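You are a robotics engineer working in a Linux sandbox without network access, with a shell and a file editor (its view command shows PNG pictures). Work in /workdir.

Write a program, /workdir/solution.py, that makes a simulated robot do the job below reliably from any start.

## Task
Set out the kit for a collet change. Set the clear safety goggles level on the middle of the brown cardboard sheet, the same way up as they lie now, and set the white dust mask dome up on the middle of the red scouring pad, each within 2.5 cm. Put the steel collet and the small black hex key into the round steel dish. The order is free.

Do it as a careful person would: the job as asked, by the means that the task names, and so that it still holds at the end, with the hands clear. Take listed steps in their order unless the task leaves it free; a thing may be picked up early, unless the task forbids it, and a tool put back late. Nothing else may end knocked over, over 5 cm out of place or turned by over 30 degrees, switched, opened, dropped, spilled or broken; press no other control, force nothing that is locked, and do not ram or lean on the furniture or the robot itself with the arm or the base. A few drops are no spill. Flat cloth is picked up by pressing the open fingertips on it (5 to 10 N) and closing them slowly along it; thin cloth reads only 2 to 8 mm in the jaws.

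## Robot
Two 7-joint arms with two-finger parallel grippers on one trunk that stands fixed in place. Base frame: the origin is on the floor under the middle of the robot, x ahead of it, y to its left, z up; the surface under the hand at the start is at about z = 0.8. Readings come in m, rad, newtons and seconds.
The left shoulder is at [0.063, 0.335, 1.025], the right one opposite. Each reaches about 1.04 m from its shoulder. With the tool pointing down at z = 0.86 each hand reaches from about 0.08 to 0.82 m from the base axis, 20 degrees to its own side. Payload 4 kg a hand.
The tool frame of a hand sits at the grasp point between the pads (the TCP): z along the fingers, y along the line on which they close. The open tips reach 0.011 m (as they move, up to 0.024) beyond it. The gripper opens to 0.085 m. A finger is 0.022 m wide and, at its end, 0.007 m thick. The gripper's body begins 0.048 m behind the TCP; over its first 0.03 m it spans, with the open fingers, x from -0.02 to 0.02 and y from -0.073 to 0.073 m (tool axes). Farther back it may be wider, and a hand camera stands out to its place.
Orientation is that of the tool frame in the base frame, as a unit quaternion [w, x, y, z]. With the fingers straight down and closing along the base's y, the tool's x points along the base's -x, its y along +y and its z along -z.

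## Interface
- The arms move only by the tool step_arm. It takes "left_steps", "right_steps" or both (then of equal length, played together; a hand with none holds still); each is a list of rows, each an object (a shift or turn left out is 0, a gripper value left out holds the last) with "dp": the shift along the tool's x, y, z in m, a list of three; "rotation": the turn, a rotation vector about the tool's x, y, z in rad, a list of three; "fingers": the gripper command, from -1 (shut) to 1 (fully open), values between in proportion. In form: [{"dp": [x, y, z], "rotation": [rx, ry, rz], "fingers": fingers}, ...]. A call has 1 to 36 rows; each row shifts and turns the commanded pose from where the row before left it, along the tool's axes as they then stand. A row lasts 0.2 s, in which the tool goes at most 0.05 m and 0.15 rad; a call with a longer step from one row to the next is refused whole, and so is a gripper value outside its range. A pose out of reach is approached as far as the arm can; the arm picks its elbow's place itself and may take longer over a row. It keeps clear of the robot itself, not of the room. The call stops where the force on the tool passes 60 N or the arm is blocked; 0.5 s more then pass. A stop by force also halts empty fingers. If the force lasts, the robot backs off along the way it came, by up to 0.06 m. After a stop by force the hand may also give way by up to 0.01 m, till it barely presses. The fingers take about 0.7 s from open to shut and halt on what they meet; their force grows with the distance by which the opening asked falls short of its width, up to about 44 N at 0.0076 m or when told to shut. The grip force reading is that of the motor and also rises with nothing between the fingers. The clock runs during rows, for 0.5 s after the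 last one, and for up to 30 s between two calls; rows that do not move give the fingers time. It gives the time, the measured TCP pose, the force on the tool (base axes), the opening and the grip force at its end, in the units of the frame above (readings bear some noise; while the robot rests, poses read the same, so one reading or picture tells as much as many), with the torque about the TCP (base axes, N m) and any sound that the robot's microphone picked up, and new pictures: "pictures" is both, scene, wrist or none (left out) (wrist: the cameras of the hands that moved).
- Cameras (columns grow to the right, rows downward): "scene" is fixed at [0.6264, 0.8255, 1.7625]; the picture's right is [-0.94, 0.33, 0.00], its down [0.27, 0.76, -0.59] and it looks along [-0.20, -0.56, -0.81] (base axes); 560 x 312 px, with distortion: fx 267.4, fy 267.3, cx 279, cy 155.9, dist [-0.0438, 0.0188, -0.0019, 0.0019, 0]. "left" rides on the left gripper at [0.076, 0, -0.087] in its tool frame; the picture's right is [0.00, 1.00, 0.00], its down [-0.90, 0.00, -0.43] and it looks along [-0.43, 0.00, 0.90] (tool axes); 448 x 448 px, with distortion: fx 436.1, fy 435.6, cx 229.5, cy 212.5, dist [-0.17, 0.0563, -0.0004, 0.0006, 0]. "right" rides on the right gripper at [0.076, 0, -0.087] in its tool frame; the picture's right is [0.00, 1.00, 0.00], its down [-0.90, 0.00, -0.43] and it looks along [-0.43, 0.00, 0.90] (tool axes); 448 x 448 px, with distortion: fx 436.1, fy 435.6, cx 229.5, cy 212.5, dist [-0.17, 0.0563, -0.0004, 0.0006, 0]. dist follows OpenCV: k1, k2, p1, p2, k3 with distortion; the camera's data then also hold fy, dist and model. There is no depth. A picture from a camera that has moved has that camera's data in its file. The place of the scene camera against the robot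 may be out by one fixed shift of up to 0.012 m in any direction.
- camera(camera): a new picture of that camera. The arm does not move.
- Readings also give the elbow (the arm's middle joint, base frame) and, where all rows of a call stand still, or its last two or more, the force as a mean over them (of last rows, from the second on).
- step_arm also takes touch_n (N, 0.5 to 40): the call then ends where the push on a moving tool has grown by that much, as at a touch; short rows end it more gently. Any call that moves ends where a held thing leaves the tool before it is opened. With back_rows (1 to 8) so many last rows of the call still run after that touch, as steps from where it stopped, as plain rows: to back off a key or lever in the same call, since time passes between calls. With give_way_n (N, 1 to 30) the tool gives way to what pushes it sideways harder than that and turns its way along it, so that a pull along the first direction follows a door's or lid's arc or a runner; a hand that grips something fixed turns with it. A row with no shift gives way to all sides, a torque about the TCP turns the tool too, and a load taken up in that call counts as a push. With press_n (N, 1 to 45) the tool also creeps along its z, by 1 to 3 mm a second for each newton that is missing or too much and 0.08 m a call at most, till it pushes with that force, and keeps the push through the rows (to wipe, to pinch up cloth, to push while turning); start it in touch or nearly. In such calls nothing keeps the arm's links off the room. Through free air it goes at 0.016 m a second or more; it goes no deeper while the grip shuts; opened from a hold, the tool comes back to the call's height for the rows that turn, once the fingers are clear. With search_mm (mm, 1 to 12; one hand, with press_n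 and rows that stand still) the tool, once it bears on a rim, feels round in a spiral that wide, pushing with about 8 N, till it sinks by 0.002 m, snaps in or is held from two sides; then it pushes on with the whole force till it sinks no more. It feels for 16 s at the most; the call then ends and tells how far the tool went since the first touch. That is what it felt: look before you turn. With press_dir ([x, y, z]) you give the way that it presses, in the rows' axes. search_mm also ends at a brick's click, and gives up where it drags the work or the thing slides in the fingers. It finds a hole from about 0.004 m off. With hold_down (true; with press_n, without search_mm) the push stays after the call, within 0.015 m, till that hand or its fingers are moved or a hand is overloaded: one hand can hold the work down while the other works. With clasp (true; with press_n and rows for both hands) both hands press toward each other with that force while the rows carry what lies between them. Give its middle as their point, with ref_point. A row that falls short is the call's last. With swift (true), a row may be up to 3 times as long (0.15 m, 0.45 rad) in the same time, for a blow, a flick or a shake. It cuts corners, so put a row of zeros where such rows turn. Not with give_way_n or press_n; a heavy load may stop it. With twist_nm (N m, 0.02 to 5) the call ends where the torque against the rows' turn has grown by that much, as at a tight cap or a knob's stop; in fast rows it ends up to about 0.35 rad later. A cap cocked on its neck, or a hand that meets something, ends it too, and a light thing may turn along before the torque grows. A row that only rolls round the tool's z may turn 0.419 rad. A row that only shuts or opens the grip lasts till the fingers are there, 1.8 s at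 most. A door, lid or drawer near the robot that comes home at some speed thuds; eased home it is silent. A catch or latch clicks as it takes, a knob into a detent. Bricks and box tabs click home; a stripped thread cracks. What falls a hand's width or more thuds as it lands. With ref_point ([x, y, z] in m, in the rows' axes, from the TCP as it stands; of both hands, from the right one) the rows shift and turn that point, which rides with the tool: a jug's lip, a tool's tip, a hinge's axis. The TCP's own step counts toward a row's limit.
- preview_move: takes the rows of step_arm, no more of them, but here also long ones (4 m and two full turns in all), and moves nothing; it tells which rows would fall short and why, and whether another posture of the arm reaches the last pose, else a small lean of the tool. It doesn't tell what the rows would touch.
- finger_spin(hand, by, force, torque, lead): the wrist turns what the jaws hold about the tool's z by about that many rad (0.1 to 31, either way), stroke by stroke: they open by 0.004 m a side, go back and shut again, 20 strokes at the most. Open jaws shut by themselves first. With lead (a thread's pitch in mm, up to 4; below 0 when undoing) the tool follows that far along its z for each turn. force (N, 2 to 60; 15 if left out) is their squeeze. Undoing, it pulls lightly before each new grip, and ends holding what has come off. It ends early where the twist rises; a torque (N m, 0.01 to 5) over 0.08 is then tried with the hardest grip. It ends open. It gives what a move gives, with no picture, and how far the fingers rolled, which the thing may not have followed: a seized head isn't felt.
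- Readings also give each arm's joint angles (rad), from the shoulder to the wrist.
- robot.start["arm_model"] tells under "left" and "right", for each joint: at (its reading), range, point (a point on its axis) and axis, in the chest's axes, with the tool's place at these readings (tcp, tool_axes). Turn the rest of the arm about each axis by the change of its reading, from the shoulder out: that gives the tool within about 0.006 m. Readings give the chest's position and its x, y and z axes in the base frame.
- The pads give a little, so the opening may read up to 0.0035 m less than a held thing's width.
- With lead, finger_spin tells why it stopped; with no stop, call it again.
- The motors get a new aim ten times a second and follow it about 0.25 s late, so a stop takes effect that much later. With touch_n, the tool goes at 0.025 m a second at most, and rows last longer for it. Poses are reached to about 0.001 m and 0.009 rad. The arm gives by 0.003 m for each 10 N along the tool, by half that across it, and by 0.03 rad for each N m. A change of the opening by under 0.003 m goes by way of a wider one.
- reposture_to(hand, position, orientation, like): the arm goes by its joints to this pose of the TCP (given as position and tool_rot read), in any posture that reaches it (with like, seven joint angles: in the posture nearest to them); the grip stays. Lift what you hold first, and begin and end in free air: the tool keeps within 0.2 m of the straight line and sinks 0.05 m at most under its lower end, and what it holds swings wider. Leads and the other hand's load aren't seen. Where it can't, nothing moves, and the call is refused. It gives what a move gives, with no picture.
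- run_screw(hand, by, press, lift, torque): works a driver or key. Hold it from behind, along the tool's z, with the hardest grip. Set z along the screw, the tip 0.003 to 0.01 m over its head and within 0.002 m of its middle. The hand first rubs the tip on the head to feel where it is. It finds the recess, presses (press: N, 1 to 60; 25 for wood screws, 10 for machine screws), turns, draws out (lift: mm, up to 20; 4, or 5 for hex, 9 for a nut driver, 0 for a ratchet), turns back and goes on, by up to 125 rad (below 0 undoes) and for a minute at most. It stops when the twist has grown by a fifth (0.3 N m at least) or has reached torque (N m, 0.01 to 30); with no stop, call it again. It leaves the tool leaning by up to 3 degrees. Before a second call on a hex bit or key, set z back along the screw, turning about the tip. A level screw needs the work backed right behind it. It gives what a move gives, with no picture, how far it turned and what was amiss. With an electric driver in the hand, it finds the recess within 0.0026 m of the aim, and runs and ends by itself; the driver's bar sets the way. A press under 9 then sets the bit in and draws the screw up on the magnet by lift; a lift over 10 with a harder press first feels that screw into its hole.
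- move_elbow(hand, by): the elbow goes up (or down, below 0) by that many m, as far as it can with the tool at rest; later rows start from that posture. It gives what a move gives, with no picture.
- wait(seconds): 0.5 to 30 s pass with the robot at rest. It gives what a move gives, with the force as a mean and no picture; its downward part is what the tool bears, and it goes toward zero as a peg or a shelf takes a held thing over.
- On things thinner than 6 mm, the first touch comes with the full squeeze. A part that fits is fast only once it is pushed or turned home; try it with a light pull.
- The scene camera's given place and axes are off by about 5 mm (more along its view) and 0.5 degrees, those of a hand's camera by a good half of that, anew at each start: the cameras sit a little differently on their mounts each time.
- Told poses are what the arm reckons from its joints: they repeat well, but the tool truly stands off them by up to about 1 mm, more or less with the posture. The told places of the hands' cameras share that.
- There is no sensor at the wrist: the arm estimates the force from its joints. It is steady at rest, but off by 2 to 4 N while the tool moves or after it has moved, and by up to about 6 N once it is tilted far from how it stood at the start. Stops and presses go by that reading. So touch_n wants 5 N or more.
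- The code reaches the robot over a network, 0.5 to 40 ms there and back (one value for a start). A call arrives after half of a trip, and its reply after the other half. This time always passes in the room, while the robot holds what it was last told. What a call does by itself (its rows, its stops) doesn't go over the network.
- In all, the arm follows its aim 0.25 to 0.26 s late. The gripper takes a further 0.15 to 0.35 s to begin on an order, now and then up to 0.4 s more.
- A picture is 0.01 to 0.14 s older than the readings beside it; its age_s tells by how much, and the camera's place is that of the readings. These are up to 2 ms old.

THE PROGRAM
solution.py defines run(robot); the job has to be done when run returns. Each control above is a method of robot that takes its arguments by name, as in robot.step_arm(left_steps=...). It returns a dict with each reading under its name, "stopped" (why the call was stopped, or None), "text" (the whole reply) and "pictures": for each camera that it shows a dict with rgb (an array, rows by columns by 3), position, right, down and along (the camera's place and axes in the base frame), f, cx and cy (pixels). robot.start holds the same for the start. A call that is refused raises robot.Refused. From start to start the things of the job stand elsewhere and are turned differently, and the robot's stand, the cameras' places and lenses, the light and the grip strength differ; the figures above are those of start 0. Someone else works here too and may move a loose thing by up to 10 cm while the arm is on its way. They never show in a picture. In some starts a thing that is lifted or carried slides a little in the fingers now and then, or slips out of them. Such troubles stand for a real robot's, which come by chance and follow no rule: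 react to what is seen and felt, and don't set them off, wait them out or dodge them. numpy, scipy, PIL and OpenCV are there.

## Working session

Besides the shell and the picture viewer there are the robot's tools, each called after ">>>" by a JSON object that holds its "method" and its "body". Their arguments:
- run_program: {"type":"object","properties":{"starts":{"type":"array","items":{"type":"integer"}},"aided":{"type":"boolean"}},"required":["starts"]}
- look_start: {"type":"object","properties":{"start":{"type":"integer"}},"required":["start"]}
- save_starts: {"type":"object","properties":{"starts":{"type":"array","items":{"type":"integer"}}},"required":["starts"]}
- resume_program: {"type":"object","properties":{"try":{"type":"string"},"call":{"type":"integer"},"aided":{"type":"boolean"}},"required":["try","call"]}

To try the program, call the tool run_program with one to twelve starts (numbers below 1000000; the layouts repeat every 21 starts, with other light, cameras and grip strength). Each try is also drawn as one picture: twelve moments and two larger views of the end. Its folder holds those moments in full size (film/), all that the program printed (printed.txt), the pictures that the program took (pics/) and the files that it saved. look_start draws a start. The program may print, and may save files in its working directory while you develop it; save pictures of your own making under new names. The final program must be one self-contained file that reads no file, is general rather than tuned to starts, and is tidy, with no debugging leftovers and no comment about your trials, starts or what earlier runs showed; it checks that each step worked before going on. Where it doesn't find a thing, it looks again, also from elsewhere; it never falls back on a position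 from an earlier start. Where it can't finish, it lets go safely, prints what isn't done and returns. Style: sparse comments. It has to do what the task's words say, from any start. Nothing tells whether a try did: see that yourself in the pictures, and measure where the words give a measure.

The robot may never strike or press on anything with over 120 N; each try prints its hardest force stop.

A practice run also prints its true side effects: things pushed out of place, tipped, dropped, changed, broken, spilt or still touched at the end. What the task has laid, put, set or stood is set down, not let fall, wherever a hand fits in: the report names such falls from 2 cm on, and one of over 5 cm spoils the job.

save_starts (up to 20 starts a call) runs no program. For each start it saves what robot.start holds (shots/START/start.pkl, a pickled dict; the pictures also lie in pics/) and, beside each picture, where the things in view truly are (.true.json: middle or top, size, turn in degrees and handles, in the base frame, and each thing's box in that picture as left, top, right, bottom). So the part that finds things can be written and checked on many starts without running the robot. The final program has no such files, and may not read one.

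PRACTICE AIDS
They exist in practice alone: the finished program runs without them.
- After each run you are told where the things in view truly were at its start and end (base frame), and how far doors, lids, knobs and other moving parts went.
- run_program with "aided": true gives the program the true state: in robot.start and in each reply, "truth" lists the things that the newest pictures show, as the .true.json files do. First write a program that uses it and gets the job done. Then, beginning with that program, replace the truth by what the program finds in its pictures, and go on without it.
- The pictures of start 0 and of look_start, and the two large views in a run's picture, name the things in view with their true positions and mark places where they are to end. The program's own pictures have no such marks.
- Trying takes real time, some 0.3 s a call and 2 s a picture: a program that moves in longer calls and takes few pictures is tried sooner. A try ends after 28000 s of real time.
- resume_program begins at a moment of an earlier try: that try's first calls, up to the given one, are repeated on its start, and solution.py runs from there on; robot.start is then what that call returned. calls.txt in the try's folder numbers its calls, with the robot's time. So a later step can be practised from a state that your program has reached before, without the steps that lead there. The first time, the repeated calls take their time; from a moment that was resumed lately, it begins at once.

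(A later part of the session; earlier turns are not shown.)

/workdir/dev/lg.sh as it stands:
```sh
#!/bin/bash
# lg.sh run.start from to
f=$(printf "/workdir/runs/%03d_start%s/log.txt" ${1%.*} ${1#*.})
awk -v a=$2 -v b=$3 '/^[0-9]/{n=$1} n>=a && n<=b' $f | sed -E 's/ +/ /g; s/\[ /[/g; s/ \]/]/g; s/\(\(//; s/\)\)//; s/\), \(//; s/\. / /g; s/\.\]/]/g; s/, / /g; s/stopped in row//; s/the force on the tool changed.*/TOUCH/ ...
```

```bash
cd /workdir/dev; cat p3_job.py
```

```text
# ---------------------------------------------------------------- grasps and places

TARGETS = {"goggles": "sheet", "mask": "pad", "key": "dish", "collet": "dish"}

Grasp = namedtuple("Grasp", "pose width cost")
Held = namedtuple("Held", "name hold width rest")

# Beyond the thing's width: the opening to approach, to grip and to let go, and the most that a hold may differ.
Jaws = namedtuple("Jaws", "approach grip release tolerance")
JAWS = {"goggles": Jaws(0.03, -1, 0.026, 0.008), "mask": Jaws(0.013, -0.0045, 0.018, 0.006),
        "key": Jaws(0.012, -1, 0.009, 0.0025), "collet": Jaws(0.016, -1, 0.007, 0.005)}
LIFT = {"goggles": 0.02, "mask": 0.025, "key": 0.018, "collet": 0.012}
HOVER = {"goggles": 0.021, "mask": 0.027, "key": 0.056, "collet": 0.049}


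def is_upright(pose):
    return pose.axes[2, 2] > 0.7


def lowest(name, pose):
    return pose.world(SHAPES[name])[:, 2].min() - BENCH


def at_height(name, pose, height):
    return pose.moved((height - lowest(name, pose)) * UP)


def grasps(name, thing):
    yaws = range(0, 360, 15)
    if name == "goggles":
        return [Grasp(Pose(thing.world((-0.057, 0, 0.06)), thing.yaw + side, lean), 0.044, abs(lean) / 50)
                for side, lean in product((90, -90), (0, 12, -12))]
    if name == "mask":
        return [Grasp(Pose(thing.at + 0.056 * UP, yaw, lean).slid(0.0235 * UP), 0.032, lean / 25)
                for yaw, lean in product(yaws, (0, 10))]
    if name == "key":
        return [Grasp(Pose(thing.world((x, 0, 0)), thing.yaw + side, lean).slid((0.017 if thing.lean else 0.0225) * UP),
                      0.004, 6 * abs(x - 0.005) + abs(lean) / 80 + side / 900)
                for x, side, lean in product((0.005, -0.015, 0.025, -0.032, 0.042), (0, 180), (0, 12, -12, 26, -26))]
    if is_upright(thing):
        return [Grasp(Pose(thing.at + 0.013 * UP, yaw, lean).slid(0.012 * UP), 0.032, lean / 400)
                for yaw, lean in product(yaws, (0, 10, 20, 28))]
    return [Grasp(Pose(thing.world((0, 0, z)), bearing(thing.axes[:, 2]) + side + turn, lean).slid(0.0145 * UP),
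                  width, abs(lean) / 200 + turn / 600)
            for (turn, z, width), side, lean in product(((0, 0.006, 0.031), (90, 0, 0.042)), (0, 180), (0, 20, -20))]


def key_rests(dish, roll):
    """The key is longer than the dish is wide: its bend goes on the floor, its long arm on the rim."""
    rests = []
    for yaw, twist in product(range(0, 360, 10), (0, -12, 12, -24, 24)):
        sideways, drop = -KEY_HOOK[1] * heading(roll + twist)[:2]
        height = DISH_FLOOR[1] + 0.0025 + max(drop, 0)
        bend = Pose(dish.at, yaw).world((-0.032, sideways / 2, height))
        lean = np.degrees(np.arctan2(DISH_RIM[1] + 0.005 - height, 0.08))
        rests.append(Pose(bend, yaw, lean, roll + twist).slid(-KEY_BEND))
    return rests


def level_rests(held, place, height):
    return [at_height(held.name, Pose(place, held.rest.yaw + turn, held.rest.lean, held.rest.roll), height)
            for turn in range(0, 360, 15)]


# ---------------------------------------------------------------- the job

FINDERS = {"goggles": find_goggles, "mask": find_mask, "key": find_key, "collet": find_collet}
LEAST_SCORE = {"console": 0.15, "dish": 0.6, "mask": 0.5, "collet": 0.66, "key": 0.72, "goggles": 0.6,
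               "pad": 0.5, "sheet": 0.5, "brush": 0.4}
VIEW_DISTANCE = {"mask": 0.28, "key": 0.24, "collet": 0.22, "goggles": 0.34, "dish": 0.27, "pad": 0.32, "sheet": 0.43}


class Job:
    def __init__(self, robot):
        self.left, self.right = self.hands = Hand(robot, "left"), Hand(robot, "right")
        self.troubles = (Setback, robot.Refused)
        self.things = {}
        self.held = None
        self.surveys = 0

    def others(self, *names):
        return {name: pose for name, pose in self.things.items() if name not in names}

    def bench(self, area=(-np.inf, np.inf)):
        button = self.things["console"].at[:2]
        return np.maximum(area[0], button + [-0.3, -0.31]), np.minimum(area[1], button + [-0.015, 1.15])

    def in_dish(self, place):
        return "dish" in self.things and apart(place, self.things["dish"].at) < 0.034

    def level(self, place):
        for name in ("pad", "sheet"):
            if name in self.things and distance_to(name, self.things[name], above(place, 0)) < 0:
                return SLABS[name][2]
        return DISH_FLOOR[1] if self.in_dish(place) else 0.0

    def is_done(self, name):
        thing, target = self.things[name], self.things[TARGETS[name]]
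        if TARGETS[name] == "dish":
            return self.in_dish(thing.at) and thing.at[2] < BENCH + DISH_RIM[1] - 0.002
        return apart(thing.at, target.at) < 0.015

    # ------------------------------------------------------------ moving

    def travel(self, hand, goal):
        """Go straight to the goal, rising over whatever is in the way; a load stays low."""
        self.make_way(hand, goal)
        step = 0.02 if len(hand.load) else 0.035
        path, body = [hand.pose] + hand.pose.steps_to(goal, step, 8), hand.body()
        enough = np.clip(min(room(self.things, pose.world(body)) for pose in (hand.pose, goal)) - 0.05, 0.1, 0.7)
        sinks = np.zeros(len(path))
        if len(hand.load):
            bottoms = np.array([pose.world(hand.load)[:, 2].min() for pose in path])
            sinks = bottoms - bottoms[[0, -1]].min()
            path = [pose.moved(-sink * UP) for pose, sink in zip(path, sinks)]
        lifts = np.r_[np.arange(0, 0.06, 0.003), np.arange(0.06, 0.26, 0.015)]
        rooms = [room(self.things, pose.world(body) + lifts[:-1, None, None] * UP) for pose in path[1:-1]]
        needs = [sinks[0], *(lifts[np.flatnonzero(row < enough).max(initial=-1) + 1] for row in rooms), sinks[-1]]
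        index = np.arange(len(path))
        rises = (needs - step * np.maximum(np.abs(index[:, None] - index) - 1, 0)).max(1)
        hand.move(*(pose.moved(rise * UP) for pose, rise in zip(path, rises)), goal, step=1.42 * step)

    def make_way(self, hand, goal):
        other = self.left if hand is self.right else self.right
        if other.sign * (other.pose.at[1] - goal.at[1]) < 0.33:
            y = other.sign * max(0.35, other.sign * goal.at[1] + 0.38)
            self.travel(other, other.overhead((0.42, y, 1.1)))

    @staticmethod
    def choose(hand, options, failure):
        """The cheapest option, each a cost, poses and further details, whose poses the arm can follow."""
        for option in sorted(options, key=lambda option: option[0])[:20]:
            if option[0] < 2 and hand.reaches(*option[1]):
                return option[1:]
        raise Setback(failure)

    # ------------------------------------------------------------ looking

    def detect(self, name, groups, area):
        """Look for a thing in groups of views, and note where it is if it is there."""
        if name in FINDERS:
            score, pose = self.search(FINDERS[name], groups, area)
            if name == "collet" and score < 0.8:
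                fit, lying = self.search(find_lying_collet, groups, area)
                score, pose = best([(score, pose), (fit + 0.06, lying)])
        elif name in SLABS:
            guest = self.things.get({"pad": "mask", "sheet": "goggles"}.get(name))
            if name == "pad" and self.held:
                guest = self.right.pose @ self.held.hold
            score, pose = find_slab(sum(groups, []), area, name, guest)
        else:
            score, pose = (find_console if name == "console" else find_dish)(sum(groups, []), area)
        if score > LEAST_SCORE[name]:
            self.things[name] = pose
        return score > LEAST_SCORE[name]

    def search(self, finder, groups, area):
        score, pose, views = best((*finder(views, area), views) for views in groups)
        if pose and self.level(pose.at):
            return finder(views, around(pose.at, 0.04), self.level(pose.at))
        return score, pose

    def locate_console(self):
        for x, y in ((0.4, -0.33), (0.38, -0.22), (0.38, -0.45), (0.5, -0.33)):
            self.right.move(self.right.overhead((x, y, 1.15)))
            if self.detect("console", [[self.right.look()]], (np.array([0.4, -0.7]), np.array([0.9, 0.0]))):
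                return
        raise Setback("the console isn't in sight")

    def survey(self):
        """Look over the whole bench for what is missing, each time from other places."""
        ahead, aside, height, swing = ((-0.25, 0, 0.32, 0), (-0.2, 0.07, 0.27, 15), (-0.19, -0.04, 0.3, 70))[self.surveys % 3]
        self.surveys += 1
        groups = []
        for hand, y in ((self.right, -0.18), (self.left, 0.85), (self.left, 0.63), (self.left, 0.39),
                        (self.right, -0.01), (self.right, 0.17)):
            self.travel(hand, hand.overhead(self.things["console"].at + [ahead, y + aside, height], -5, swing))
            groups.append(hand.look_twice())
        for name in ("dish", "mask", "goggles", "pad", "sheet", "brush", "collet", "key"):
            if name not in self.things:
                self.detect(name, groups, self.bench())

    def aim(self, hand, place, distance, slant=19):
        """Point the camera at the place from a pose that leaves room for a second picture beside it."""
        body = np.vstack([hand.body(), hand.body() + SIDESTEP])
        options = []
        for yaw, lean, farther in product(range(0, 360, 15), (0, 8, 16), (0, 0.05, 0.1)):
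            sight = Pose((0, 0, 0), yaw, lean + slant).world((distance + farther) * UP)
            pose = hand.unwound(Pose(place + sight, yaw, lean).slid(-EYE - SIDESTEP / 2))
            cost = 4 * (1 - room(self.things, pose.world(body))) + hand.strain(pose) + lean / 200 + farther
            options.append((cost, [pose, pose.slid(SIDESTEP)]))
        (pose, _), = self.choose(hand, options, "there is no free place to look from")
        self.travel(hand, pose)

    def inspect(self, hand, name):
        """Look closely at a thing, following it if it has been moved."""
        if name not in self.things and not self.held:
            self.survey()
        for _ in range(4 * (name in self.things)):
            place = self.things[name].at
            self.aim(hand, place, VIEW_DISTANCE[name], 15 if self.held else 19)
            views = hand.look_twice() if name in ("key", "collet") else [hand.look()]
            if self.detect(name, [views], self.bench(around(place, 0.12))):
                if apart(place, self.things[name].at) < 0.03:
                    return
            else:
                self.aim(hand, place, 0.42, 24)
                if not self.detect(name, [hand.look_twice()], self.bench(around(place, 0.18))):
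                    break
        self.things.pop(name, None)
        raise Setback(f"the {name} isn't in sight")

    # ------------------------------------------------------------ planning

    def settings(self, hand, held, rests, shifts, hover):
        """Options for setting down, each with the hand's pose above the place and on it."""
        name, to_hand = held.name, held.hold.inverse()
        body = np.vstack([hand_points(held.width + JAWS[name].release), held.hold.world(SHAPES[name])])
        things = self.others(name, "pad", "sheet")
        options = []
        for rest in rests:
            down = hand.unwound(rest @ to_hand)
            cost = hand.strain(down) + abs(down.roll) / 200
            if cost > 1:
                continue
            flatter = Pose(rest.at, rest.yaw, rest.lean / 2, rest.roll) if name == "key" else rest
            over = at_height(name, flatter, hover) @ to_hand
            over = over.with_yaw(down.yaw + wrap(over.yaw - down.yaw))
            swept = np.vstack([pose.world(body) for pose in [over] + over.steps_to(down, 0.017, 30)])
            rooms = room(things, swept + shifts[:, None], snug=("dish", "key", "collet"))
            if name == "collet" and "key" in things:
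                key = things["key"].world(SHAPES["key"])
                rooms = np.minimum(rooms, 0.3 + distance_to(name, rest, key - shifts[:, None]).min(1) / 0.005)
            costs = np.where(rooms > 0.15, 0.7 * (1 - rooms) + 30 * shifts[:, 2], np.inf)
            shift = shifts[np.argmin(costs)]
            options.append((cost + costs.min(), [over.moved(shift), down.moved(shift)]))
        return options

    def settings_on_target(self, hand, held):
        name, target = held.name, self.things[TARGETS[held.name]]
        shifts = np.zeros((1, 3))
        if name == "key":
            return self.settings(hand, held, key_rests(target, held.rest.roll), shifts, HOVER[name])
        if name == "collet":
            shifts = lattice(*[np.arange(-0.021, 0.022, 0.003)] * 2, [0])
            order = np.abs(np.linalg.norm(shifts, axis=1) - 0.013)
            if "key" in self.things and self.in_dish(self.things["key"].at):
                axes = target.at + shifts[:, None] + lattice([0], [0], [0.01, 0.02, 0.03])
                gaps = distance_to("key", self.things["key"], axes).min(1)
                order = np.linalg.norm(shifts, axis=1) - 5 * np.minimum(gaps, 0.018)
            shifts = shifts[np.argsort(order)[:14]]
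            if not is_upright(held.rest):
                shifts = np.vstack([shifts, shifts + 0.012 * UP])
        return self.settings(hand, held, level_rests(held, target.at, self.level(target.at)), shifts, HOVER[name])

    def settings_aside(self, hand, held):
        """On a free spot of the bench nearby, from where the thing can be grasped anew."""
        spots = self.things["console"].at + lattice(np.arange(-0.23, -0.08, 0.01), np.arange(-0.2, 0.9, 0.01), [0.005])
        gaps = np.min([distance_to(name, pose, spots) for name, pose in self.things.items()], 0)
        spot = spots[np.argmax(np.minimum(gaps, 0.09) - 0.1 * np.linalg.norm(spots - hand.pose.at, axis=1))]
        if held.name == "key":
            held = held._replace(rest=Pose(spot, held.rest.yaw, 0, held.rest.roll))
        return self.settings(hand, held, level_rests(held, spot, 0.002), np.zeros((1, 3)), LIFT[held.name])

    def plan_grasp(self, hand, name):
        thing, things = self.things[name], self.others(name, "pad", "sheet")
        free = []
        for grasp, width, cost in grasps(name, thing):
            grasp = hand.unwound(grasp)
            start = grasp.slid((0.045 if name == "goggles" else 0.032) * UP)
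            body = hand_points(width + JAWS[name].approach)
            share = room(things, np.vstack([pose.world(body) for pose in (grasp, start, grasp.moved(0.02 * UP))]))
            if share > 0.15:
                free.append((cost + 0.7 * (1 - share) + hand.strain(grasp), [start, grasp], width))
        options, setting_costs = [], {}
        for cost, poses, width in sorted(free, key=lambda option: option[0]):
            if sum(option[0] < cost + 0.2 for option in options) > 3:
                break
            hold = poses[1].inverse() @ thing
            kind = (*hold.at.round(3), poses[1].lean, round(hold.yaw) if name == "key" else width)
            if kind not in setting_costs:
                settings = self.settings_on_target(hand, Held(name, hold, width, thing))
                setting_costs[kind] = min([1.6] + [option[0] for option in settings])
            options.append((cost / 2 + setting_costs[kind] / 3, poses, width))
        return self.choose(hand, options, f"there is no room to grasp the {name}")

    # ------------------------------------------------------------ handling

    def confirm(self, hand, name):
        """A last look before the grasp; gives the small correction that it calls for."""
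        before, view = self.things[name], hand.look()
        if name == "key":
            score, pose = follow_key(view, before)
        else:
            finder = FINDERS[name] if is_upright(before) else find_lying_collet
            score, pose = finder([view], around(before.at, 0.015), self.level(before.at))
        if score < 0.4 or apart(pose.at, before.at) > 0.009:
            raise Setback(f"the {name} has moved")
        return pose.at - before.at

    def check_hold(self, hand):
        if abs(hand.opening - self.held.width) > JAWS[self.held.name].tolerance or hand.squeeze < 1.2:
            raise Setback(f"the {self.held.name} isn't in the fingers")

    def carry(self, hand, held):
        self.held, hand.load = held, held.hold.world(SHAPES[held.name])

    def key_has_slid(self, hand, view):
        held = self.held
        score, hold = find_held_key(view, hand.pose, held.hold)
        if score < 0.55 or np.abs(hold.world(SHAPES["key"]) - hand.load).max() < 0.004:
            return False
        self.carry(hand, held._replace(hold=hold, rest=Pose(held.rest.at, held.rest.yaw, 0, hold.roll)))
        return True

    def pick(self, hand, name):
        (start, grasp), width = self.plan_grasp(hand, name)
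        hand.grip(width + JAWS[name].approach)
        glance = 20 * np.sign(start.local(self.things[name].at)[1]) if name == "goggles" else 0
        self.travel(hand, Pose(start.at, start.yaw, start.lean, glance))
        shift = self.confirm(hand, name) * (name != "goggles")
        thing, grasp = self.things[name].moved(shift), grasp.moved(shift)
        hand.move(start.moved(shift))
        by_touch = {"key": 0.0006, "mask": 0.0025}.get(name, 0) if not thing.lean else 0
        if hand.feel(grasp.moved(-0.009 * UP) if by_touch else grasp) > (0.015 if by_touch else 0.004):
            raise Setback(f"the fingers met something over the {name}")
        if by_touch:
            hand.move(hand.pose.moved(by_touch * UP))
        hand.grip(width + JAWS[name].grip)
        del self.things[name]
        self.carry(hand, Held(name, hand.pose.inverse() @ thing, width, thing))
        self.check_hold(hand)
        hand.move(hand.pose.moved((LIFT[name] - min(lowest(name, thing), 0)) * UP), step=0.007)
        self.check_hold(hand)
        if name == "key":
            self.key_has_slid(hand, hand.look())

    def hover(self, hand, options):
        (over, down), = self.choose(hand, options, f"there is no room to set down the {self.held.name}")
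        self.travel(hand, over)
        self.check_hold(hand)
        return down

    def place(self, hand):
        name, target = self.held.name, TARGETS[self.held.name]
        for _ in range(4):
            down = self.hover(hand, self.settings_on_target(hand, self.held))
            if target == "sheet":
                return self.set_down(hand, down)
            expected, view = self.things[target].at, hand.look()
            if name != "key":
                view.hide(hand.pose.world(hand.load))
            if not self.detect(target, [[view]], around(expected, 0.03)):
                self.inspect(hand, target)
            elif apart(expected, self.things[target].at) < 0.006 and not (name == "key" and self.key_has_slid(hand, view)):
                return self.set_down(hand, down.moved(self.things[target].at - expected))
        raise Setback(f"the {name} doesn't come to rest over the {target}")

    def set_down(self, hand, down):
        if hand.feel(down.moved((0 if self.held.name == "key" else -0.002) * UP)) > 0.015:
            raise Setback(f"the {self.held.name} met something on its way down")
        self.release(hand)

    def release(self, hand):
        name, hold, width, _ = self.held
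        thing = hand.pose @ hold
        self.things[name] = at_height(name, thing, self.level(thing.at))
        self.held, hand.load = None, np.empty((0, 3))
        hand.withdraw(max(width, hand.opening) + JAWS[name].release)

    def recover(self, hand):
        """Leave the hand empty, open and clear of the bench."""
        if not self.held:
            if hand.opening < OPEN - 0.002:
                hand.withdraw(hand.opening)
            return
        try:
            self.check_hold(hand)
            hand.feel(self.hover(hand, self.settings_aside(hand, self.held)))
        except self.troubles as trouble:
            print(trouble)
        self.release(hand)

    def deliver(self, name, attempts):
        """Bring a thing to its place, until a fresh look shows it there."""
        hand = self.left if name == "goggles" else self.right
        for attempt in range(attempts + 1):
            try:
                self.inspect(hand, TARGETS[name])
                self.inspect(hand, name)
                if self.is_done(name):
                    return True
                if attempt < attempts:
                    self.pick(hand, name)
                    self.place(hand)
            except self.troubles as trouble:
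                print(trouble)
                self.recover(hand)
        return False

    def run(self):
        done = set()
        try:
            for hand in self.hands:
                hand.go_home()
            self.locate_console()
            self.survey()
            for name in TARGETS:
                self.deliver(name, 5)
            for name in reversed(TARGETS):
                if self.deliver(name, 2):
                    done.add(name)
            for hand in self.hands:
                self.travel(hand, hand.overhead((0.4, 0.33 * hand.sign, 1.12)))
        except self.troubles as trouble:
            print(trouble)
        for name, target in TARGETS.items():
            if name not in done:
                print(f"Not done: the {name} isn't seen {'in' if target == 'dish' else 'on'} the {target}.")


def run(robot):
    Job(robot).run()
```

>>> {"method": "run_program", "body": {"starts": [1,3,4,6], "aided": true}}

```text
start 1: the program ran to its end; ended at 432 s after 367 calls; force stops 0; side effects: none; picture: runs/011_start1/film.png
truly, at the start (base frame, m): safety goggles middle [0.58, 0.14, 0.837], turned -79.0 degrees; cardboard sheet middle [0.52, 0.424, 0.802], turned 82.0 degrees; dust mask middle [0.525, -0.226, 0.832], turned -90.0 degrees; scouring pad middle [0.574, -0.058, 0.805], turned 156.0 degrees; steel collet middle [0.634, -0.308, 0.821], turned 49.0 degrees; weighing dish middle [0.628, -0.463, 0.82], turned -171.0 degrees; four millimetre hex key middle [0.418, -0.349, 0.802], turned 77.0 degrees; console emergency stop middle [0.669, -0.5, 0.935], slid to 0.0 (shut 0.0, open 0.008); black stop button middle [0.686, -0.335, 0.85], slid to -0.0 (shut 0.0, open 0.004); blue count clear button middle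 [0.686, -0.385, 0.85], slid to -0.0 (shut 0.0, open 0.004); green start button middle [0.686, -0.285, 0.85], slid to -0.0 (shut 0.0, open 0.004); cell light switch middle [0.681, -0.456, 0.852], turned to 90.0 degrees (shut 0.0, open 90.0); nail brush middle [0.495, -0.536, 0.817], turned -90.0 degrees; eighty-hole perforated plate middle [0.824, 0.106, 0.876], turned -89.0 degrees
truly, at the end (base frame, m): safety goggles middle [0.521, 0.423, 0.842], turned -81.0 degrees; cardboard sheet middle [0.52, 0.424, 0.802], turned 82.0 degrees; dust mask middle [0.574, -0.061, 0.84], turned -90.0 degrees; scouring pad middle [0.573, -0.059, 0.804], turned 156.0 degrees; steel collet middle [0.613, -0.464, 0.825], turned 64.0 degrees; weighing dish middle [0.628, -0.463, 0.82], turned -171.0 degrees; four millimetre hex key middle [0.627, -0.451, 0.827], turned 101.0 degrees; console emergency stop middle [0.669, -0.5, 0.935], slid to 0.0 (shut 0.0, open 0.008); nail brush middle [0.495, -0.536, 0.817], turned -90.0 degrees; black stop button middle [0.686, -0.335, 0.85], slid to -0.0 (shut 0.0, open 0.004); green start button middle [0.686, -0.285, 0.85], slid to -0.0 (shut 0.0, open 0.004); blue count clear button middle [0.686, -0.385, 0.85], slid to -0.0 (shut 0.0, open 0.004); cell light switch middle [0.681, -0.456, 0.852], turned to 90.0 degrees (shut 0.0, open 90.0); main switch middle [0.681, -0.531, 0.852], turned to 90.0 degrees (shut 0.0, open 90.0)
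truly, parts that move: console emergency stop slides from 0 (shut) to 8 (open) mm: 0 at the start, 0 to 0 on the way, 0 at the end; black stop button slides from 0 (shut) to 4 (open) mm: -0 at the start, -0 to -0 on the way, -0 at the end; blue count clear button slides from 0 (shut) to 4 (open) mm: -0 at the start, -0 to -0 on the way, -0 at the end; green start button slides from 0 (shut) to 4 (open) mm: -0 at the start, -0 to -0 on the way, -0 at the end; cell light switch turns from 0 (shut) to 90 (open) degrees: 90 at the start, 90 to 90 on the way, 90 at the end; main switch turns from 0 (shut) to 90 (open) degrees: 90 at the start, 90 to 90 on the way, 90 at the end; jaws drawer slides from 0 (shut) to 420 (open) mm: 0 at the start, 0 to 0 on the way, 0 at the end; collets drawer slides from 0 (shut) to 420 (open) mm: 0 at the start, 0 to 0 on the way, 0 at the end
[42] the goggles has moved
[54] the goggles has moved
[66] the goggles has moved
[109] the right hand stopped in row 4 (right hand): the held thing left the tool; the commanded pose is now the measured one
[109] the mask isn't in the fingers
[157] the key isn't in the fingers
[157] the key isn't in the fingers
[172] the key has moved
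[204] the right hand stopped in row 10 (right hand): the held thing left the tool; the commanded pose is now the measured one
[204] the key isn't in the fingers
[280] the dish isn't in sight
cpu 79 pics 107

start 3: the program ran to its end; ended at 262 s after 205 calls; force stops 0; side effects: packing sheet was pushed out of place; picture: runs/011_start3/film.png
truly, at the start (base frame, m): safety goggles middle [0.518, 0.145, 0.837], turned 94.0 degrees; cardboard sheet middle [0.547, 0.491, 0.802], turned -90.0 degrees; dust mask middle [0.601, -0.175, 0.832], turned 77.0 degrees; scouring pad middle [0.516, -0.026, 0.805], turned -12.0 degrees; steel collet middle [0.593, -0.478, 0.821], turned -171.0 degrees; weighing dish middle [0.545, -0.393, 0.82], turned -90.0 degrees; four millimetre hex key middle [0.438, -0.272, 0.79], turned -8.0 degrees; nail brush middle [0.495, -0.483, 0.817], turned -90.0 degrees; green start button middle [0.686, -0.335, 0.85], slid to -0.0 (shut 0.0, open 0.004)
truly, at the end (base frame, m): safety goggles middle [0.559, 0.675, 0.842], turned 104.0 degrees; cardboard sheet middle [0.561, 0.676, 0.802], turned -93.0 degrees; dust mask middle [0.511, -0.027, 0.84], turned 76.0 degrees; scouring pad middle [0.516, -0.026, 0.804], turned -12.0 degrees; steel collet middle [0.555, -0.376, 0.825], turned 105.0 degrees; weighing dish middle [0.543, -0.393, 0.82], turned -90.0 degrees; four millimetre hex key middle [0.567, -0.407, 0.827], turned -20.0 degrees; nail brush middle [0.495, -0.483, 0.817], turned -90.0 degrees; green start button middle [0.686, -0.335, 0.85], slid to -0.0 (shut 0.0, open 0.004); console emergency stop middle [0.669, -0.55, 0.935], slid to 0.0 (shut 0.0, open 0.008); black stop button middle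 [0.686, -0.385, 0.85], slid to -0.0 (shut 0.0, open 0.004); blue count clear button middle [0.686, -0.435, 0.85], slid to -0.0 (shut 0.0, open 0.004); cell light switch middle [0.681, -0.506, 0.852], turned to 90.0 degrees (shut 0.0, open 90.0)
truly, parts that move: green start button slides from 0 (shut) to 4 (open) mm: -0 at the start, -0 to -0 on the way, -0 at the end; black stop button slides from 0 (shut) to 4 (open) mm: -0 at the start, -0 to -0 on the way, -0 at the end; console emergency stop slides from 0 (shut) to 8 (open) mm: 0 at the start, 0 to 0 on the way, 0 at the end; blue count clear button slides from 0 (shut) to 4 (open) mm: -0 at the start, -0 to -0 on the way, -0 at the end; cell light switch turns from 0 (shut) to 90 (open) degrees: 90 at the start, 90 to 90 on the way, 90 at the end; main switch turns from 0 (shut) to 90 (open) degrees: 90 at the start, 90 to 90 on the way, 90 at the end; jaws drawer slides from 0 (shut) to 420 (open) mm: 0 at the start, 0 to 0 on the way, 0 at the end; collets drawer slides from 0 (shut) to 420 (open) mm: 0 at the start, 0 to 0 on the way, 0 at the end
[49] the goggles met something on its way down
[51] the left hand fell short
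cpu 55 pics 55

start 4: the program ran to its end; ended at 475 s after 425 calls; force stops 0; side effects: steel collet was let fall 2 cm into its place; picture: runs/011_start4/film.png
truly, at the start (base frame, m): safety goggles middle [0.475, 0.168, 0.837], turned -90.0 degrees; cardboard sheet middle [0.49, 0.438, 0.802], turned -90.0 degrees; dust mask middle [0.475, -0.172, 0.832], turned -90.0 degrees; scouring pad middle [0.532, -0.013, 0.805], turned -104.0 degrees; steel collet middle [0.525, -0.307, 0.821], turned -3.0 degrees; weighing dish middle [0.561, -0.46, 0.82], turned 159.0 degrees; four millimetre hex key middle [0.426, -0.28, 0.802], turned -5.0 degrees; nail brush middle [0.445, -0.482, 0.817], turned -90.0 degrees; console emergency stop middle [0.619, -0.55, 0.935], slid to 0.0 (shut 0.0, open 0.008); green start button middle [0.636, -0.335, 0.85], slid to -0.0 (shut 0.0, open 0.004); black stop button middle [0.636, -0.385, 0.85], slid to -0.0 (shut 0.0, open 0.004); blue count clear button middle [0.636, -0.435, 0.85], slid to -0.0 (shut 0.0, open 0.004); eighty-hole perforated plate middle [0.774, 0.056, 0.876], turned -89.0 degrees; cell light switch middle [0.631, -0.506, 0.852], turned to 90.0 degrees (shut 0.0, open 90.0); main switch middle [0.631, -0.581, 0.852], turned to 90.0 degrees (shut 0.0, open 90.0); jaws drawer middle [0.552, 0.285, 0.687], slid to 0.0 (shut 0.0, open 0.42)
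truly, at the end (base frame, m): safety goggles middle [0.488, 0.439, 0.842], turned -90.0 degrees; cardboard sheet middle [0.49, 0.438, 0.802], turned -90.0 degrees; dust mask middle [0.534, -0.013, 0.84], turned -90.0 degrees; scouring pad middle [0.532, -0.014, 0.804], turned -104.0 degrees; steel collet middle [0.537, -0.452, 0.819], turned 141.0 degrees; weighing dish middle [0.558, -0.459, 0.82], turned 159.0 degrees; four millimetre hex key middle [0.582, -0.484, 0.831], turned -7.0 degrees; nail brush middle [0.445, -0.482, 0.817], turned -90.0 degrees; green start button middle [0.636, -0.335, 0.85], slid to -0.0 (shut 0.0, open 0.004); console emergency stop middle [0.619, -0.55, 0.935], slid to 0.0 (shut 0.0, open 0.008); black stop button middle [0.636, -0.385, 0.85], slid to -0.0 (shut 0.0, open 0.004); blue count clear button middle [0.636, -0.435, 0.85], slid to -0.0 (shut 0.0, open 0.004); cell light switch middle [0.631, -0.506, 0.852], turned to 90.0 degrees (shut 0.0, open 90.0); main switch middle [0.631, -0.581, 0.852], turned to 90.0 degrees (shut 0.0, open 90.0)
truly, parts that move: console emergency stop slides from 0 (shut) to 8 (open) mm: 0 at the start, 0 to 0 on the way, 0 at the end; green start button slides from 0 (shut) to 4 (open) mm: -0 at the start, -0 to -0 on the way, -0 at the end; black stop button slides from 0 (shut) to 4 (open) mm: -0 at the start, -0 to -0 on the way, -0 at the end; blue count clear button slides from 0 (shut) to 4 (open) mm: -0 at the start, -0 to -0 on the way, -0 at the end; cell light switch turns from 0 (shut) to 90 (open) degrees: 90 at the start, 90 to 90 on the way, 90 at the end; main switch turns from 0 (shut) to 90 (open) degrees: 90 at the start, 90 to 90 on the way, 90 at the end; jaws drawer slides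 from 0 (shut) to 420 (open) mm: 0 at the start, 0 to 0 on the way, 0 at the end; collets drawer slides from 0 (shut) to 420 (open) mm: 0 at the start, 0 to 0 on the way, 0 at the end
[106] the right hand stopped in row 9 (right hand): the held thing left the tool; the commanded pose is now the measured one
[106] the key isn't in the fingers
[192] the collet doesn't come to rest over the dish
[238] the collet doesn't come to rest over the dish
[262] the right hand stopped in row 9 (right hand): the held thing left the tool; the commanded pose is now the measured one
[262] the collet isn't in the fingers
[278] the collet isn't in sight
[321] the right hand stopped in row 8 (right hand): the held thing left the tool; the commanded pose is now the measured one
[321] the collet isn't in the fingers
[373] the key isn't in sight
cpu 104 pics 131

start 6: the program ran to its end; ended at 291 s after 245 calls; force stops 0; side effects: none; picture: runs/011_start6/film.png
truly, at the start (base frame, m): safety goggles middle [0.419, 0.245, 0.837], turned 20.0 degrees; cardboard sheet middle [0.439, 0.494, 0.802], turned -2.0 degrees; dust mask middle [0.538, -0.177, 0.832], turned 107.0 degrees; scouring pad middle [0.462, 0.029, 0.805], turned 77.0 degrees; steel collet middle [0.592, -0.056, 0.821], turned 64.0 degrees; weighing dish middle [0.574, -0.331, 0.82], turned 0.0 degrees; four millimetre hex key middle [0.401, -0.194, 0.802], turned 28.0 degrees; nail brush middle [0.445, -0.429, 0.817], turned -90.0 degrees; green start button middle [0.636, -0.285, 0.85], slid to -0.0 (shut 0.0, open 0.004); black stop button middle [0.636, -0.335, 0.85], slid to -0.0 (shut 0.0, open 0.004); eighty-hole perforated plate middle [0.774, 0.106, 0.876], turned -89.0 degrees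; blue count clear button middle [0.636, -0.385, 0.85], slid to -0.0 (shut 0.0, open 0.004); console emergency stop middle [0.619, -0.5, 0.935], slid to 0.0 (shut 0.0, open 0.008); jaws drawer middle [0.552, 0.335, 0.687], slid to 0.0 (shut 0.0, open 0.42)
truly, at the end (base frame, m): safety goggles middle [0.438, 0.494, 0.842], turned 36.0 degrees; cardboard sheet middle [0.439, 0.494, 0.802], turned -2.0 degrees; dust mask middle [0.457, 0.028, 0.84], turned 106.0 degrees; scouring pad middle [0.462, 0.029, 0.804], turned 77.0 degrees; steel collet middle [0.585, -0.337, 0.825], turned 34.0 degrees; weighing dish middle [0.574, -0.332, 0.82], turned 1.0 degrees; four millimetre hex key middle [0.578, -0.318, 0.828], turned 81.0 degrees; nail brush middle [0.445, -0.429, 0.817], turned -90.0 degrees; console emergency stop middle [0.619, -0.5, 0.935], slid to 0.0 (shut 0.0, open 0.008); black stop button middle [0.636, -0.335, 0.85], slid to -0.0 (shut 0.0, open 0.004); green start button middle [0.636, -0.285, 0.85], slid to -0.0 (shut 0.0, open 0.004); blue count clear button middle [0.636, -0.385, 0.85], slid to -0.0 (shut 0.0, open 0.004); cell light switch middle [0.632, -0.456, 0.852], turned to 90.0 degrees (shut 0.0, open 90.0)
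truly, parts that move: green start button slides from 0 (shut) to 4 (open) mm: -0 at the start, -0 to -0 on the way, -0 at the end; black stop button slides from 0 (shut) to 4 (open) mm: -0 at the start, -0 to -0 on the way, -0 at the end; blue count clear button slides from 0 (shut) to 4 (open) mm: -0 at the start, -0 to -0 on the way, -0 at the end; console emergency stop slides from 0 (shut) to 8 (open) mm: 0 at the start, 0 to 0 on the way, 0 at the end; jaws drawer slides from 0 (shut) to 420 (open) mm: 0 at the start, 0 to 0 on the way, 0 at the end; cell light switch turns from 0 (shut) to 90 (open) degrees: 90 at the start, 90 to 90 on the way, 90 at the end; main switch turns from 0 (shut) to 90 (open) degrees: 90 at the start, 90 to 90 on the way, 90 at the end; collets drawer slides from 0 (shut) to 420 (open) mm: 0 at the start, 0 to 0 on the way, 0 at the end
[42] the goggles has moved
[85] the right hand stopped in row 4 (right hand): the held thing left the tool; the commanded pose is now the measured one
[85] the mask isn't in the fingers
[150] the dish isn't in sight
cpu 60 pics 72
```

```bash
cd /workdir/dev; ./lg.sh 11.3 0 75 190
```

```text
1 t1 l go_home 1 [0.3668 0.0801 1.1501] [-0 -0 0] w 0.0852 0.3 F [-0.8 -0.7 -0.5] q3,7 -0.079 2.447 
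2 t6 l go_home 0 [0.3999 0.3298 1.1495] [-0 -0 -0] w 0.0852 0.1 F [-0.2 -1.2 -0.6] q3,7 -1.573 2.705 
3 t7 r go_home 1 [0.3793 -0.2596 1.1495] [-0 -0 0] w 0.0852 0.0 F [2.1 1.2 0.3] q3,7 1.248 2.299 
4 t16 r go_home 0 [0.4002 -0.3301 1.1495] [0 -0 -0] w 0.0852 0.0 F [2.0 -1.0 -0.2] q3,7 -1.569 2.698 
5 t16 r locate_console 1 [0.3998 -0.33 1.1506] [0 -0 0] w 0.0852 0.0 F [2.0 0.7 -0.9] q3,7 -1.576 2.702 
6 pic#0 locate_console>look
 find_console console 0.87 [0.686 -0.337 0.8][0. 0. 0] ERR [0.3 -1.5] 
7 t19 r survey>travel 8 [0.4356 -0.5171 1.1196] [-21 -5 0] w 0.0852 0.1 F [2.5 0.2 -0.4] q3,7 -1.319 2.728 
8 pic#1 survey>look_twice>look
9 t20 r survey>look_twice 2 [0.4576 -0.4606 1.1205] [-21 -5 -0] w 0.0852 0.1 F [2.4 -0.3 0.3] q3,7 -1.293 2.604 
10 pic#2 survey>look_twice>look
11 t23 l survey>travel 8 [0.4356 0.5141 1.1214] [21 -5 0] w 0.0852 0.1 F [-1.0 -0.2 -1.6] q3,7 -1.316 2.726 
12 pic#3 survey>look_twice>look
13 t24 l survey>look_twice 2 [0.4144 0.5706 1.1223] [21 -5 0] w 0.0852 0.1 F [-0.3 0.1 0.3] q3,7 -1.321 2.859 
14 pic#4 survey>look_twice>look
15 t27 l survey>travel 10 [0.4358 0.2922 1.1196] [-0 -5 0] w 0.0852 0.0 F [-0.5 0.8 -0.7] q3,7 -1.37 2.555 
16 pic#5 survey>look_twice>look
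17 t28 l survey>look_twice 2 [0.4369 0.3525 1.1189] [-0 -5 -0] w 0.0852 0.0 F [-1.1 0.0 -2.1] q3,7 -1.403 2.69 
18 pic#6 survey>look_twice>look
19 t32 l survey>travel 11 [0.4362 0.0539 1.1187] [0 -5 0] w 0.0852 0.0 F [-0.4 -0.5 -0.9] q3,7 -1.162 2.101 
20 pic#7 survey>look_twice>look
21 t33 l survey>look_twice 2 [0.4362 0.1145 1.1189] [-0 -5 -0] w 0.0852 0.0 F [0.6 1.3 -2.1] q3,7 -1.213 2.196 
22 pic#8 survey>look_twice>look
23 t34 r survey>travel 6 [0.4361 -0.346 1.1204] [0 -5 0] w 0.0852 0.0 F [2.2 0.7 0.0] q3,7 -1.421 2.667 
24 pic#9 survey>look_twice>look
25 t36 r survey>look_twice 2 [0.4359 -0.2859 1.1207] [0 -5 0] w 0.0852 0.0 F [1.0 0.1 -0.2] q3,7 -1.379 2.538 
26 pic#10 survey>look_twice>look
27 t38 l survey>travel>make_way>travel 9 [0.4188 0.3497 1.102] [0 0 0] w 0.0852 0.0 F [0.0 -2.9 -0.7] q3,7 -1.515 2.688 
28 t40 r survey>travel 6 [0.4371 -0.167 1.1192] [-0 -5 -0] w 0.0852 0.0 F [0.8 0.3 -0.4] q3,7 -1.265 2.281 
29 pic#11 survey>look_twice>look
30 t41 r survey>look_twice 2 [0.4369 -0.1075 1.1188] [-0 -5 -0] w 0.0852 0.1 F [1.3 -1.3 -0.3] q3,7 -1.203 2.175 
31 pic#12 survey>look_twice>look
 find_dish dish 0.95 [0.541 -0.393 0.8][0. 0. 0] ERR [-4.1 -0.4] 
 find_mask mask 0.26 [0.483 -0.511 0.8][0. 0. 0] ERR [-121.3 -335.4] 
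 find_mask mask 0.33 [0.598 0.37  0.8][0. 0. 0] ERR [-6.7 545.3] 
 find_mask mask 0.26 [0.582 0.256 0.8][0. 0. 0] ERR [-22 432] 
 find_mask mask 0.30 [0.637 0.066 0.8][0. 0. 0] ERR [32.1 242.1] 
 find_mask mask 0.78 [0.601 -0.177 0.8][0. 0. 0] ERR [-3.3 -0.9] 
 find_mask mask 0.83 [0.602 -0.177 0.8][0. 0. 0] ERR [-2.8 -1.4] 
 find_goggles goggles 0.23 [0.697 -0.354 0.8][312. 0. 0] ERR [178.8 -499.3] 128.4 
 find_goggles goggles 0.00 None 
 find_goggles goggles 0.89 [0.518 0.144 0.8][183. 0. 0] ERR [-0.3 -0.9] -0.8 
 find_goggles goggles 0.75 [0.518 0.147 0.8][180. 0. 0] ERR [0 1.7] -3.5 
 find_goggles goggles 0.34 [0.682 -0.524 0.8][29. 0. 0] ERR [164.2 -668.6] -154.6 
 find_goggles goggles 0.73 [0.494 0.15  0.8][310. 0. 0] ERR [-24.3 5] 126.5 
 find_slab pad 0.80 [0.513 -0.026 0.8][168. 0. 0] ERR [-3.2 -0.2] 
 find_slab sheet 0.90 [0.546 0.492 0.8][90. 0. 0] ERR [-1.5 0.9] 
 find_slab brush 0.75 [0.49  -0.482 0.8][92. 0. 0] ERR [-4.6 0.6] 
 find_collet collet 0.93 [0.591 -0.478 0.821][0. 0. 0] ERR [-2.4 -0.1] 
 find_collet collet 0.48 [0.655 0.593 0.821][0. 0. 0] ERR [62.1 1071.5] 
 find_collet collet 0.51 [0.579 0.096 0.821][0. 0. 0] ERR [-13.9 574.1] 
 find_collet collet 0.66 [0.656 0.075 0.821][0. 0. 0] ERR [63 553.5] 
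 find_collet collet 0.78 [0.591 -0.479 0.821][0. 0. 0] ERR [-2.4 -0.8] 
 find_collet collet 0.50 [0.546 -0.108 0.821][0. 0. 0] ERR [-47.1 370.3] 
 find_key key 0.75 [0.445 -0.633 0.802][538. 0. 180] ERR [7.3 -373.1 12] -174.3 
 find_key key 0.49 [0.667 0.521 0.802][270. -0. 90] ERR [2.287e+02 7.935e+02 2.000e-01] -81.5 
 find_key key 0.64 [0.662 0.218 0.802][456. 0. 180] ERR [212 488.1 12] 104.2 
 find_key key 0.76 [0.672 -0.022 0.802][277. 0. 0] ERR [221.8 249.2 12] -75.0 
 find_key key 0.83 [0.437 -0.273 0.802][352. 0. 90] ERR [-2.4 -0.7 0.2] 0.1 
 find_key key 0.80 [0.437 -0.273 0.802][351. 0. 90] ERR [-1.8 -0.7 0.2] -0.8 
 choose ree place to look from cost 0.01 [0.475 0.486 1.12] [30 0 0]
33 t65 l deliver>inspect>aim>travel 6 [0.5058 0.434 1.12] [30 -0 0] w 0.0852 0.0 F [0.2 -0.8 -0.2] q3,7 -1.19 2.41 
34 pic#13 deliver>inspect>look
 find_slab sheet 0.90 [0.546 0.492 0.8][90. 0. 0] ERR [-0.9 1] 
 choose ree place to look from cost 0.00 [0.473 0.153 1.034] [30 0 0]
36 t68 r deliver>inspect>aim>travel>make_way>travel 9 [0.4202 -0.3495 1.0996] [0 0 0] w 0.0852 0.1 F [1.5 1.2 -0.3] q3,7 -1.531 2.679 
37 t71 l deliver>inspect>aim>travel 12 [0.5026 0.1003 1.0336] [30 0 0] w 0.0852 0.0 F [-0.3 -1.4 -1.1] q3,7 -1.061 1.691 
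38 pic#14 deliver>inspect>look
 find_goggles goggles 0.86 [0.517 0.145 0.8][181. 0. 0] ERR [-0.7 -0] -2.6 
 choose m to grasp the goggles cost 0.01 [0.574 0.146 0.86] [91 0 0]
40 t73 l deliver>pick>grip 1 [0.5026 0.1008 1.0338] [30 0 -0] w 0.0744 0.1 F [0.1 -0.9 0.6] q3,7 -1.061 1.691 
41 t76 l deliver>pick>travel 13 [0.5745 0.1465 0.9057] [92 0 20] w 0.0744 0.1 F [1.4 -0.5 -2.5] q3,7 -0.696 0.984 
42 pic#15 deliver>pick>confirm>look
 find_goggles goggles 0.98 [0.52  0.143 0.8][183. 0. 0] ERR [2 -1.8] -1.1 
43 t77 l deliver>pick 3 [0.5748 0.1473 0.9049] [91 -0 0] w 0.0744 0.1 F [0.2 -1.1 0.4] q3,7 -0.721 0.833 
44 t80 l deliver>pick>feel 12 [0.5742 0.1454 0.8605] [91 -0 -0] w 0.0744 0.0 F [-0.6 -1.6 -0.1] q3,7 -0.688 0.796 
45 t82 l deliver>pick>grip 1 [0.5743 0.145 0.8609] [91 -0 -0] w 0.0444 22.5 F [0.3 -1.6 -0.5] q3,7 -0.688 0.792 
46 t83 l deliver>pick 3 [0.5747 0.1451 0.8808] [91 -0 -0] w 0.0444 22.0 F [-0.9 0.3 -0.6] q3,7 -0.698 0.806 
 TRUE safety goggles [0.518 0.143 0.837] -> [0.518 0.143 0.857] yaw 96.0 tilt 0 [0.819 0.896]
 choose o set down the goggles cost 0.00 [0.603 0.492 0.866] [91 -0 -0]
48 t88 l deliver>place>hover>travel 20 [0.6036 0.4917 0.8829] [91 0 -0] w 0.0444 22.2 F [1.1 -1.1 3.3] q3,7 -0.73 1.438 
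 TRUE safety goggles [0.518 0.143 0.857] -> [0.547 0.491 0.84] yaw 96.0 tilt 1 [0.8 0.879]
 TRUE cardboard sheet [0.547 0.491 0.802] -> [0.561 0.675 0.802] yaw -93.0 tilt 0 [0.8 0.805]
49 t89 l deliver>place>set_down>feel 5 [0.6036 0.4915 0.8821] [92 0 -0] w 0.0444 22.6 F [-1.2 -2.9 -0.5] q3,7 -0.726 1.433  3 (left hand): TOUCH
!! the goggles met something on its way down
 choose o set down the goggles cost 0.00 [0.663 0.273 0.863] [91 -0 -0]
51 t93 l deliver>recover>hover>travel 14 [0.6589 0.2729 0.8908] [91 -1 1] w 0.0468 22.3 F [-9.7 1.0 11.2] q3,7 -0.702 1.138 
 TRUE safety goggles [0.546 0.491 0.839] -> [0.597 0.277 0.863] yaw 96.0 tilt 26 [0.782 0.945]
!! the left hand fell short
52 t95 l deliver>recover>release>withdraw>grip 1 [0.6592 0.2729 0.8904] [91 -1 1] w 0.0728 0.0 F [-0.6 0.5 -1.3] q3,7 -0.702 1.14 
 TRUE safety goggles [0.597 0.277 0.863] -> [0.584 0.274 0.837] yaw 104.0 tilt 1 [0.799 0.876]
53 t97 l deliver>recover>release>withdraw 5 [0.6623 0.2737 0.9389] [91 -1 -0] w 0.0728 0.1 F [0.0 -0.1 -0.7] q3,7 -0.71 1.155 
54 t98 l deliver>recover>release>withdraw>grip 1 [0.6623 0.2736 0.9386] [91 -1 -0] w 0.0852 0.1 F [-1.3 -0.5 0.2] q3,7 -0.709 1.155 
 choose ree place to look from cost 0.00 [0.516 0.428 1.12] [90 0 0]
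56 t101 l deliver>inspect>aim>travel 10 [0.5762 0.4283 1.1192] [90 0 -0] w 0.0852 0.0 F [0.1 -0.6 0.8] q3,7 -0.798 1.494 
57 pic#16 deliver>inspect>look
 find_slab sheet 0.89 [0.56  0.672 0.8][86. 0. 0] ERR [-1 -3.9] 
 choose ree place to look from cost 0.01 [0.502 0.632 1.12] [60 0 0]
59 t104 l deliver>inspect>aim>travel 7 [0.5542 0.6024 1.1184] [60 -0 0] w 0.0852 0.0 F [0.8 -0.6 -1.0] q3,7 -0.841 2.356 
60 pic#17 deliver>inspect>look
 find_slab sheet 0.88 [0.56  0.675 0.8][86. 0. 0] ERR [-1 -1.2] 
 choose ree place to look from cost 0.00 [0.557 0.258 1.036] [60 0 0]
62 t108 l deliver>inspect>aim>travel 14 [0.6104 0.2276 1.037] [60 0 -0] w 0.0852 0.0 F [-0.5 -0.6 -0.8] q3,7 -0.84 1.588 
63 pic#18 deliver>inspect>look
 find_goggles goggles 0.90 [0.582 0.273 0.8][190. 0. 0] ERR [-1.7 -0.6] -3.7 
 choose m to grasp the goggles cost 0.01 [0.638 0.284 0.86] [100 0 0]
65 t110 l deliver>pick>grip 1 [0.6104 0.2279 1.0371] [60 0 -0] w 0.0744 0.0 F [1.6 -1.1 -0.4] q3,7 -0.84 1.59 
66 t113 l deliver>pick>travel 10 [0.6378 0.2836 0.9047] [100 -0 20] w 0.0744 0.2 F [1.4 -0.1 -1.8] q3,7 -0.62 1.157 
67 pic#19 deliver>pick>confirm>look
 find_goggles goggles 0.98 [0.586 0.273 0.8][192. 0. 0] ERR [1.8 -1] -2.0 
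68 t114 l deliver>pick 3 [0.6394 0.2844 0.9059] [101 0 -0] w 0.0744 0.0 F [-1.1 -1.1 -1.6] q3,7 -0.703 0.96 
69 t117 l deliver>pick>feel 12 [0.6375 0.2827 0.8591] [101 0 -0] w 0.0744 0.0 F [-1.0 -1.4 0.5] q3,7 -0.675 0.934 
70 t119 l deliver>pick>grip 1 [0.6375 0.283 0.8592] [100 0 -0] w 0.0444 22.7 F [-0.6 -0.5 -0.1] q3,7 -0.677 0.939 
71 t120 l deliver>pick 3 [0.6377 0.2834 0.8796] [100 0 -0] w 0.0444 22.4 F [0.3 -2.0 -2.8] q3,7 -0.684 0.953 
 TRUE safety goggles [0.582 0.273 0.837] -> [0.582 0.274 0.858] yaw 104.0 tilt 0 [0.819 0.896]
 choose o set down the goggles cost 0.00 [0.615 0.684 0.864] [100 0 -0]
73 t125 l deliver>place>hover>travel 23 [0.6147 0.6845 0.8787] [100 0 0] w 0.0444 22.6 F [0.1 0.0 -1.5] q3,7 -0.677 1.709 
 TRUE safety goggles [0.582 0.274 0.858] -> [0.558 0.675 0.857] yaw 104.0 tilt 1 [0.817 0.896]
74 t127 l deliver>place>set_down>feel 5 [0.6154 0.6848 0.8645] [100 0 -0] w 0.0444 22.2 F [-1.9 0.1 2.6] q3,7 -0.674 1.702 
 TRUE safety goggles [0.558 0.675 0.857] -> [0.559 0.675 0.842] yaw 104.0 tilt 1 [0.804 0.881]
75 t128 l deliver>place>set_down>release>withdraw>grip 1 [0.6151 0.6847 0.8622] [100 -0 0] w 0.0708 0.1 F [-0.6 -1.5 -1.3] q3,7 -0.674 1.7 
```

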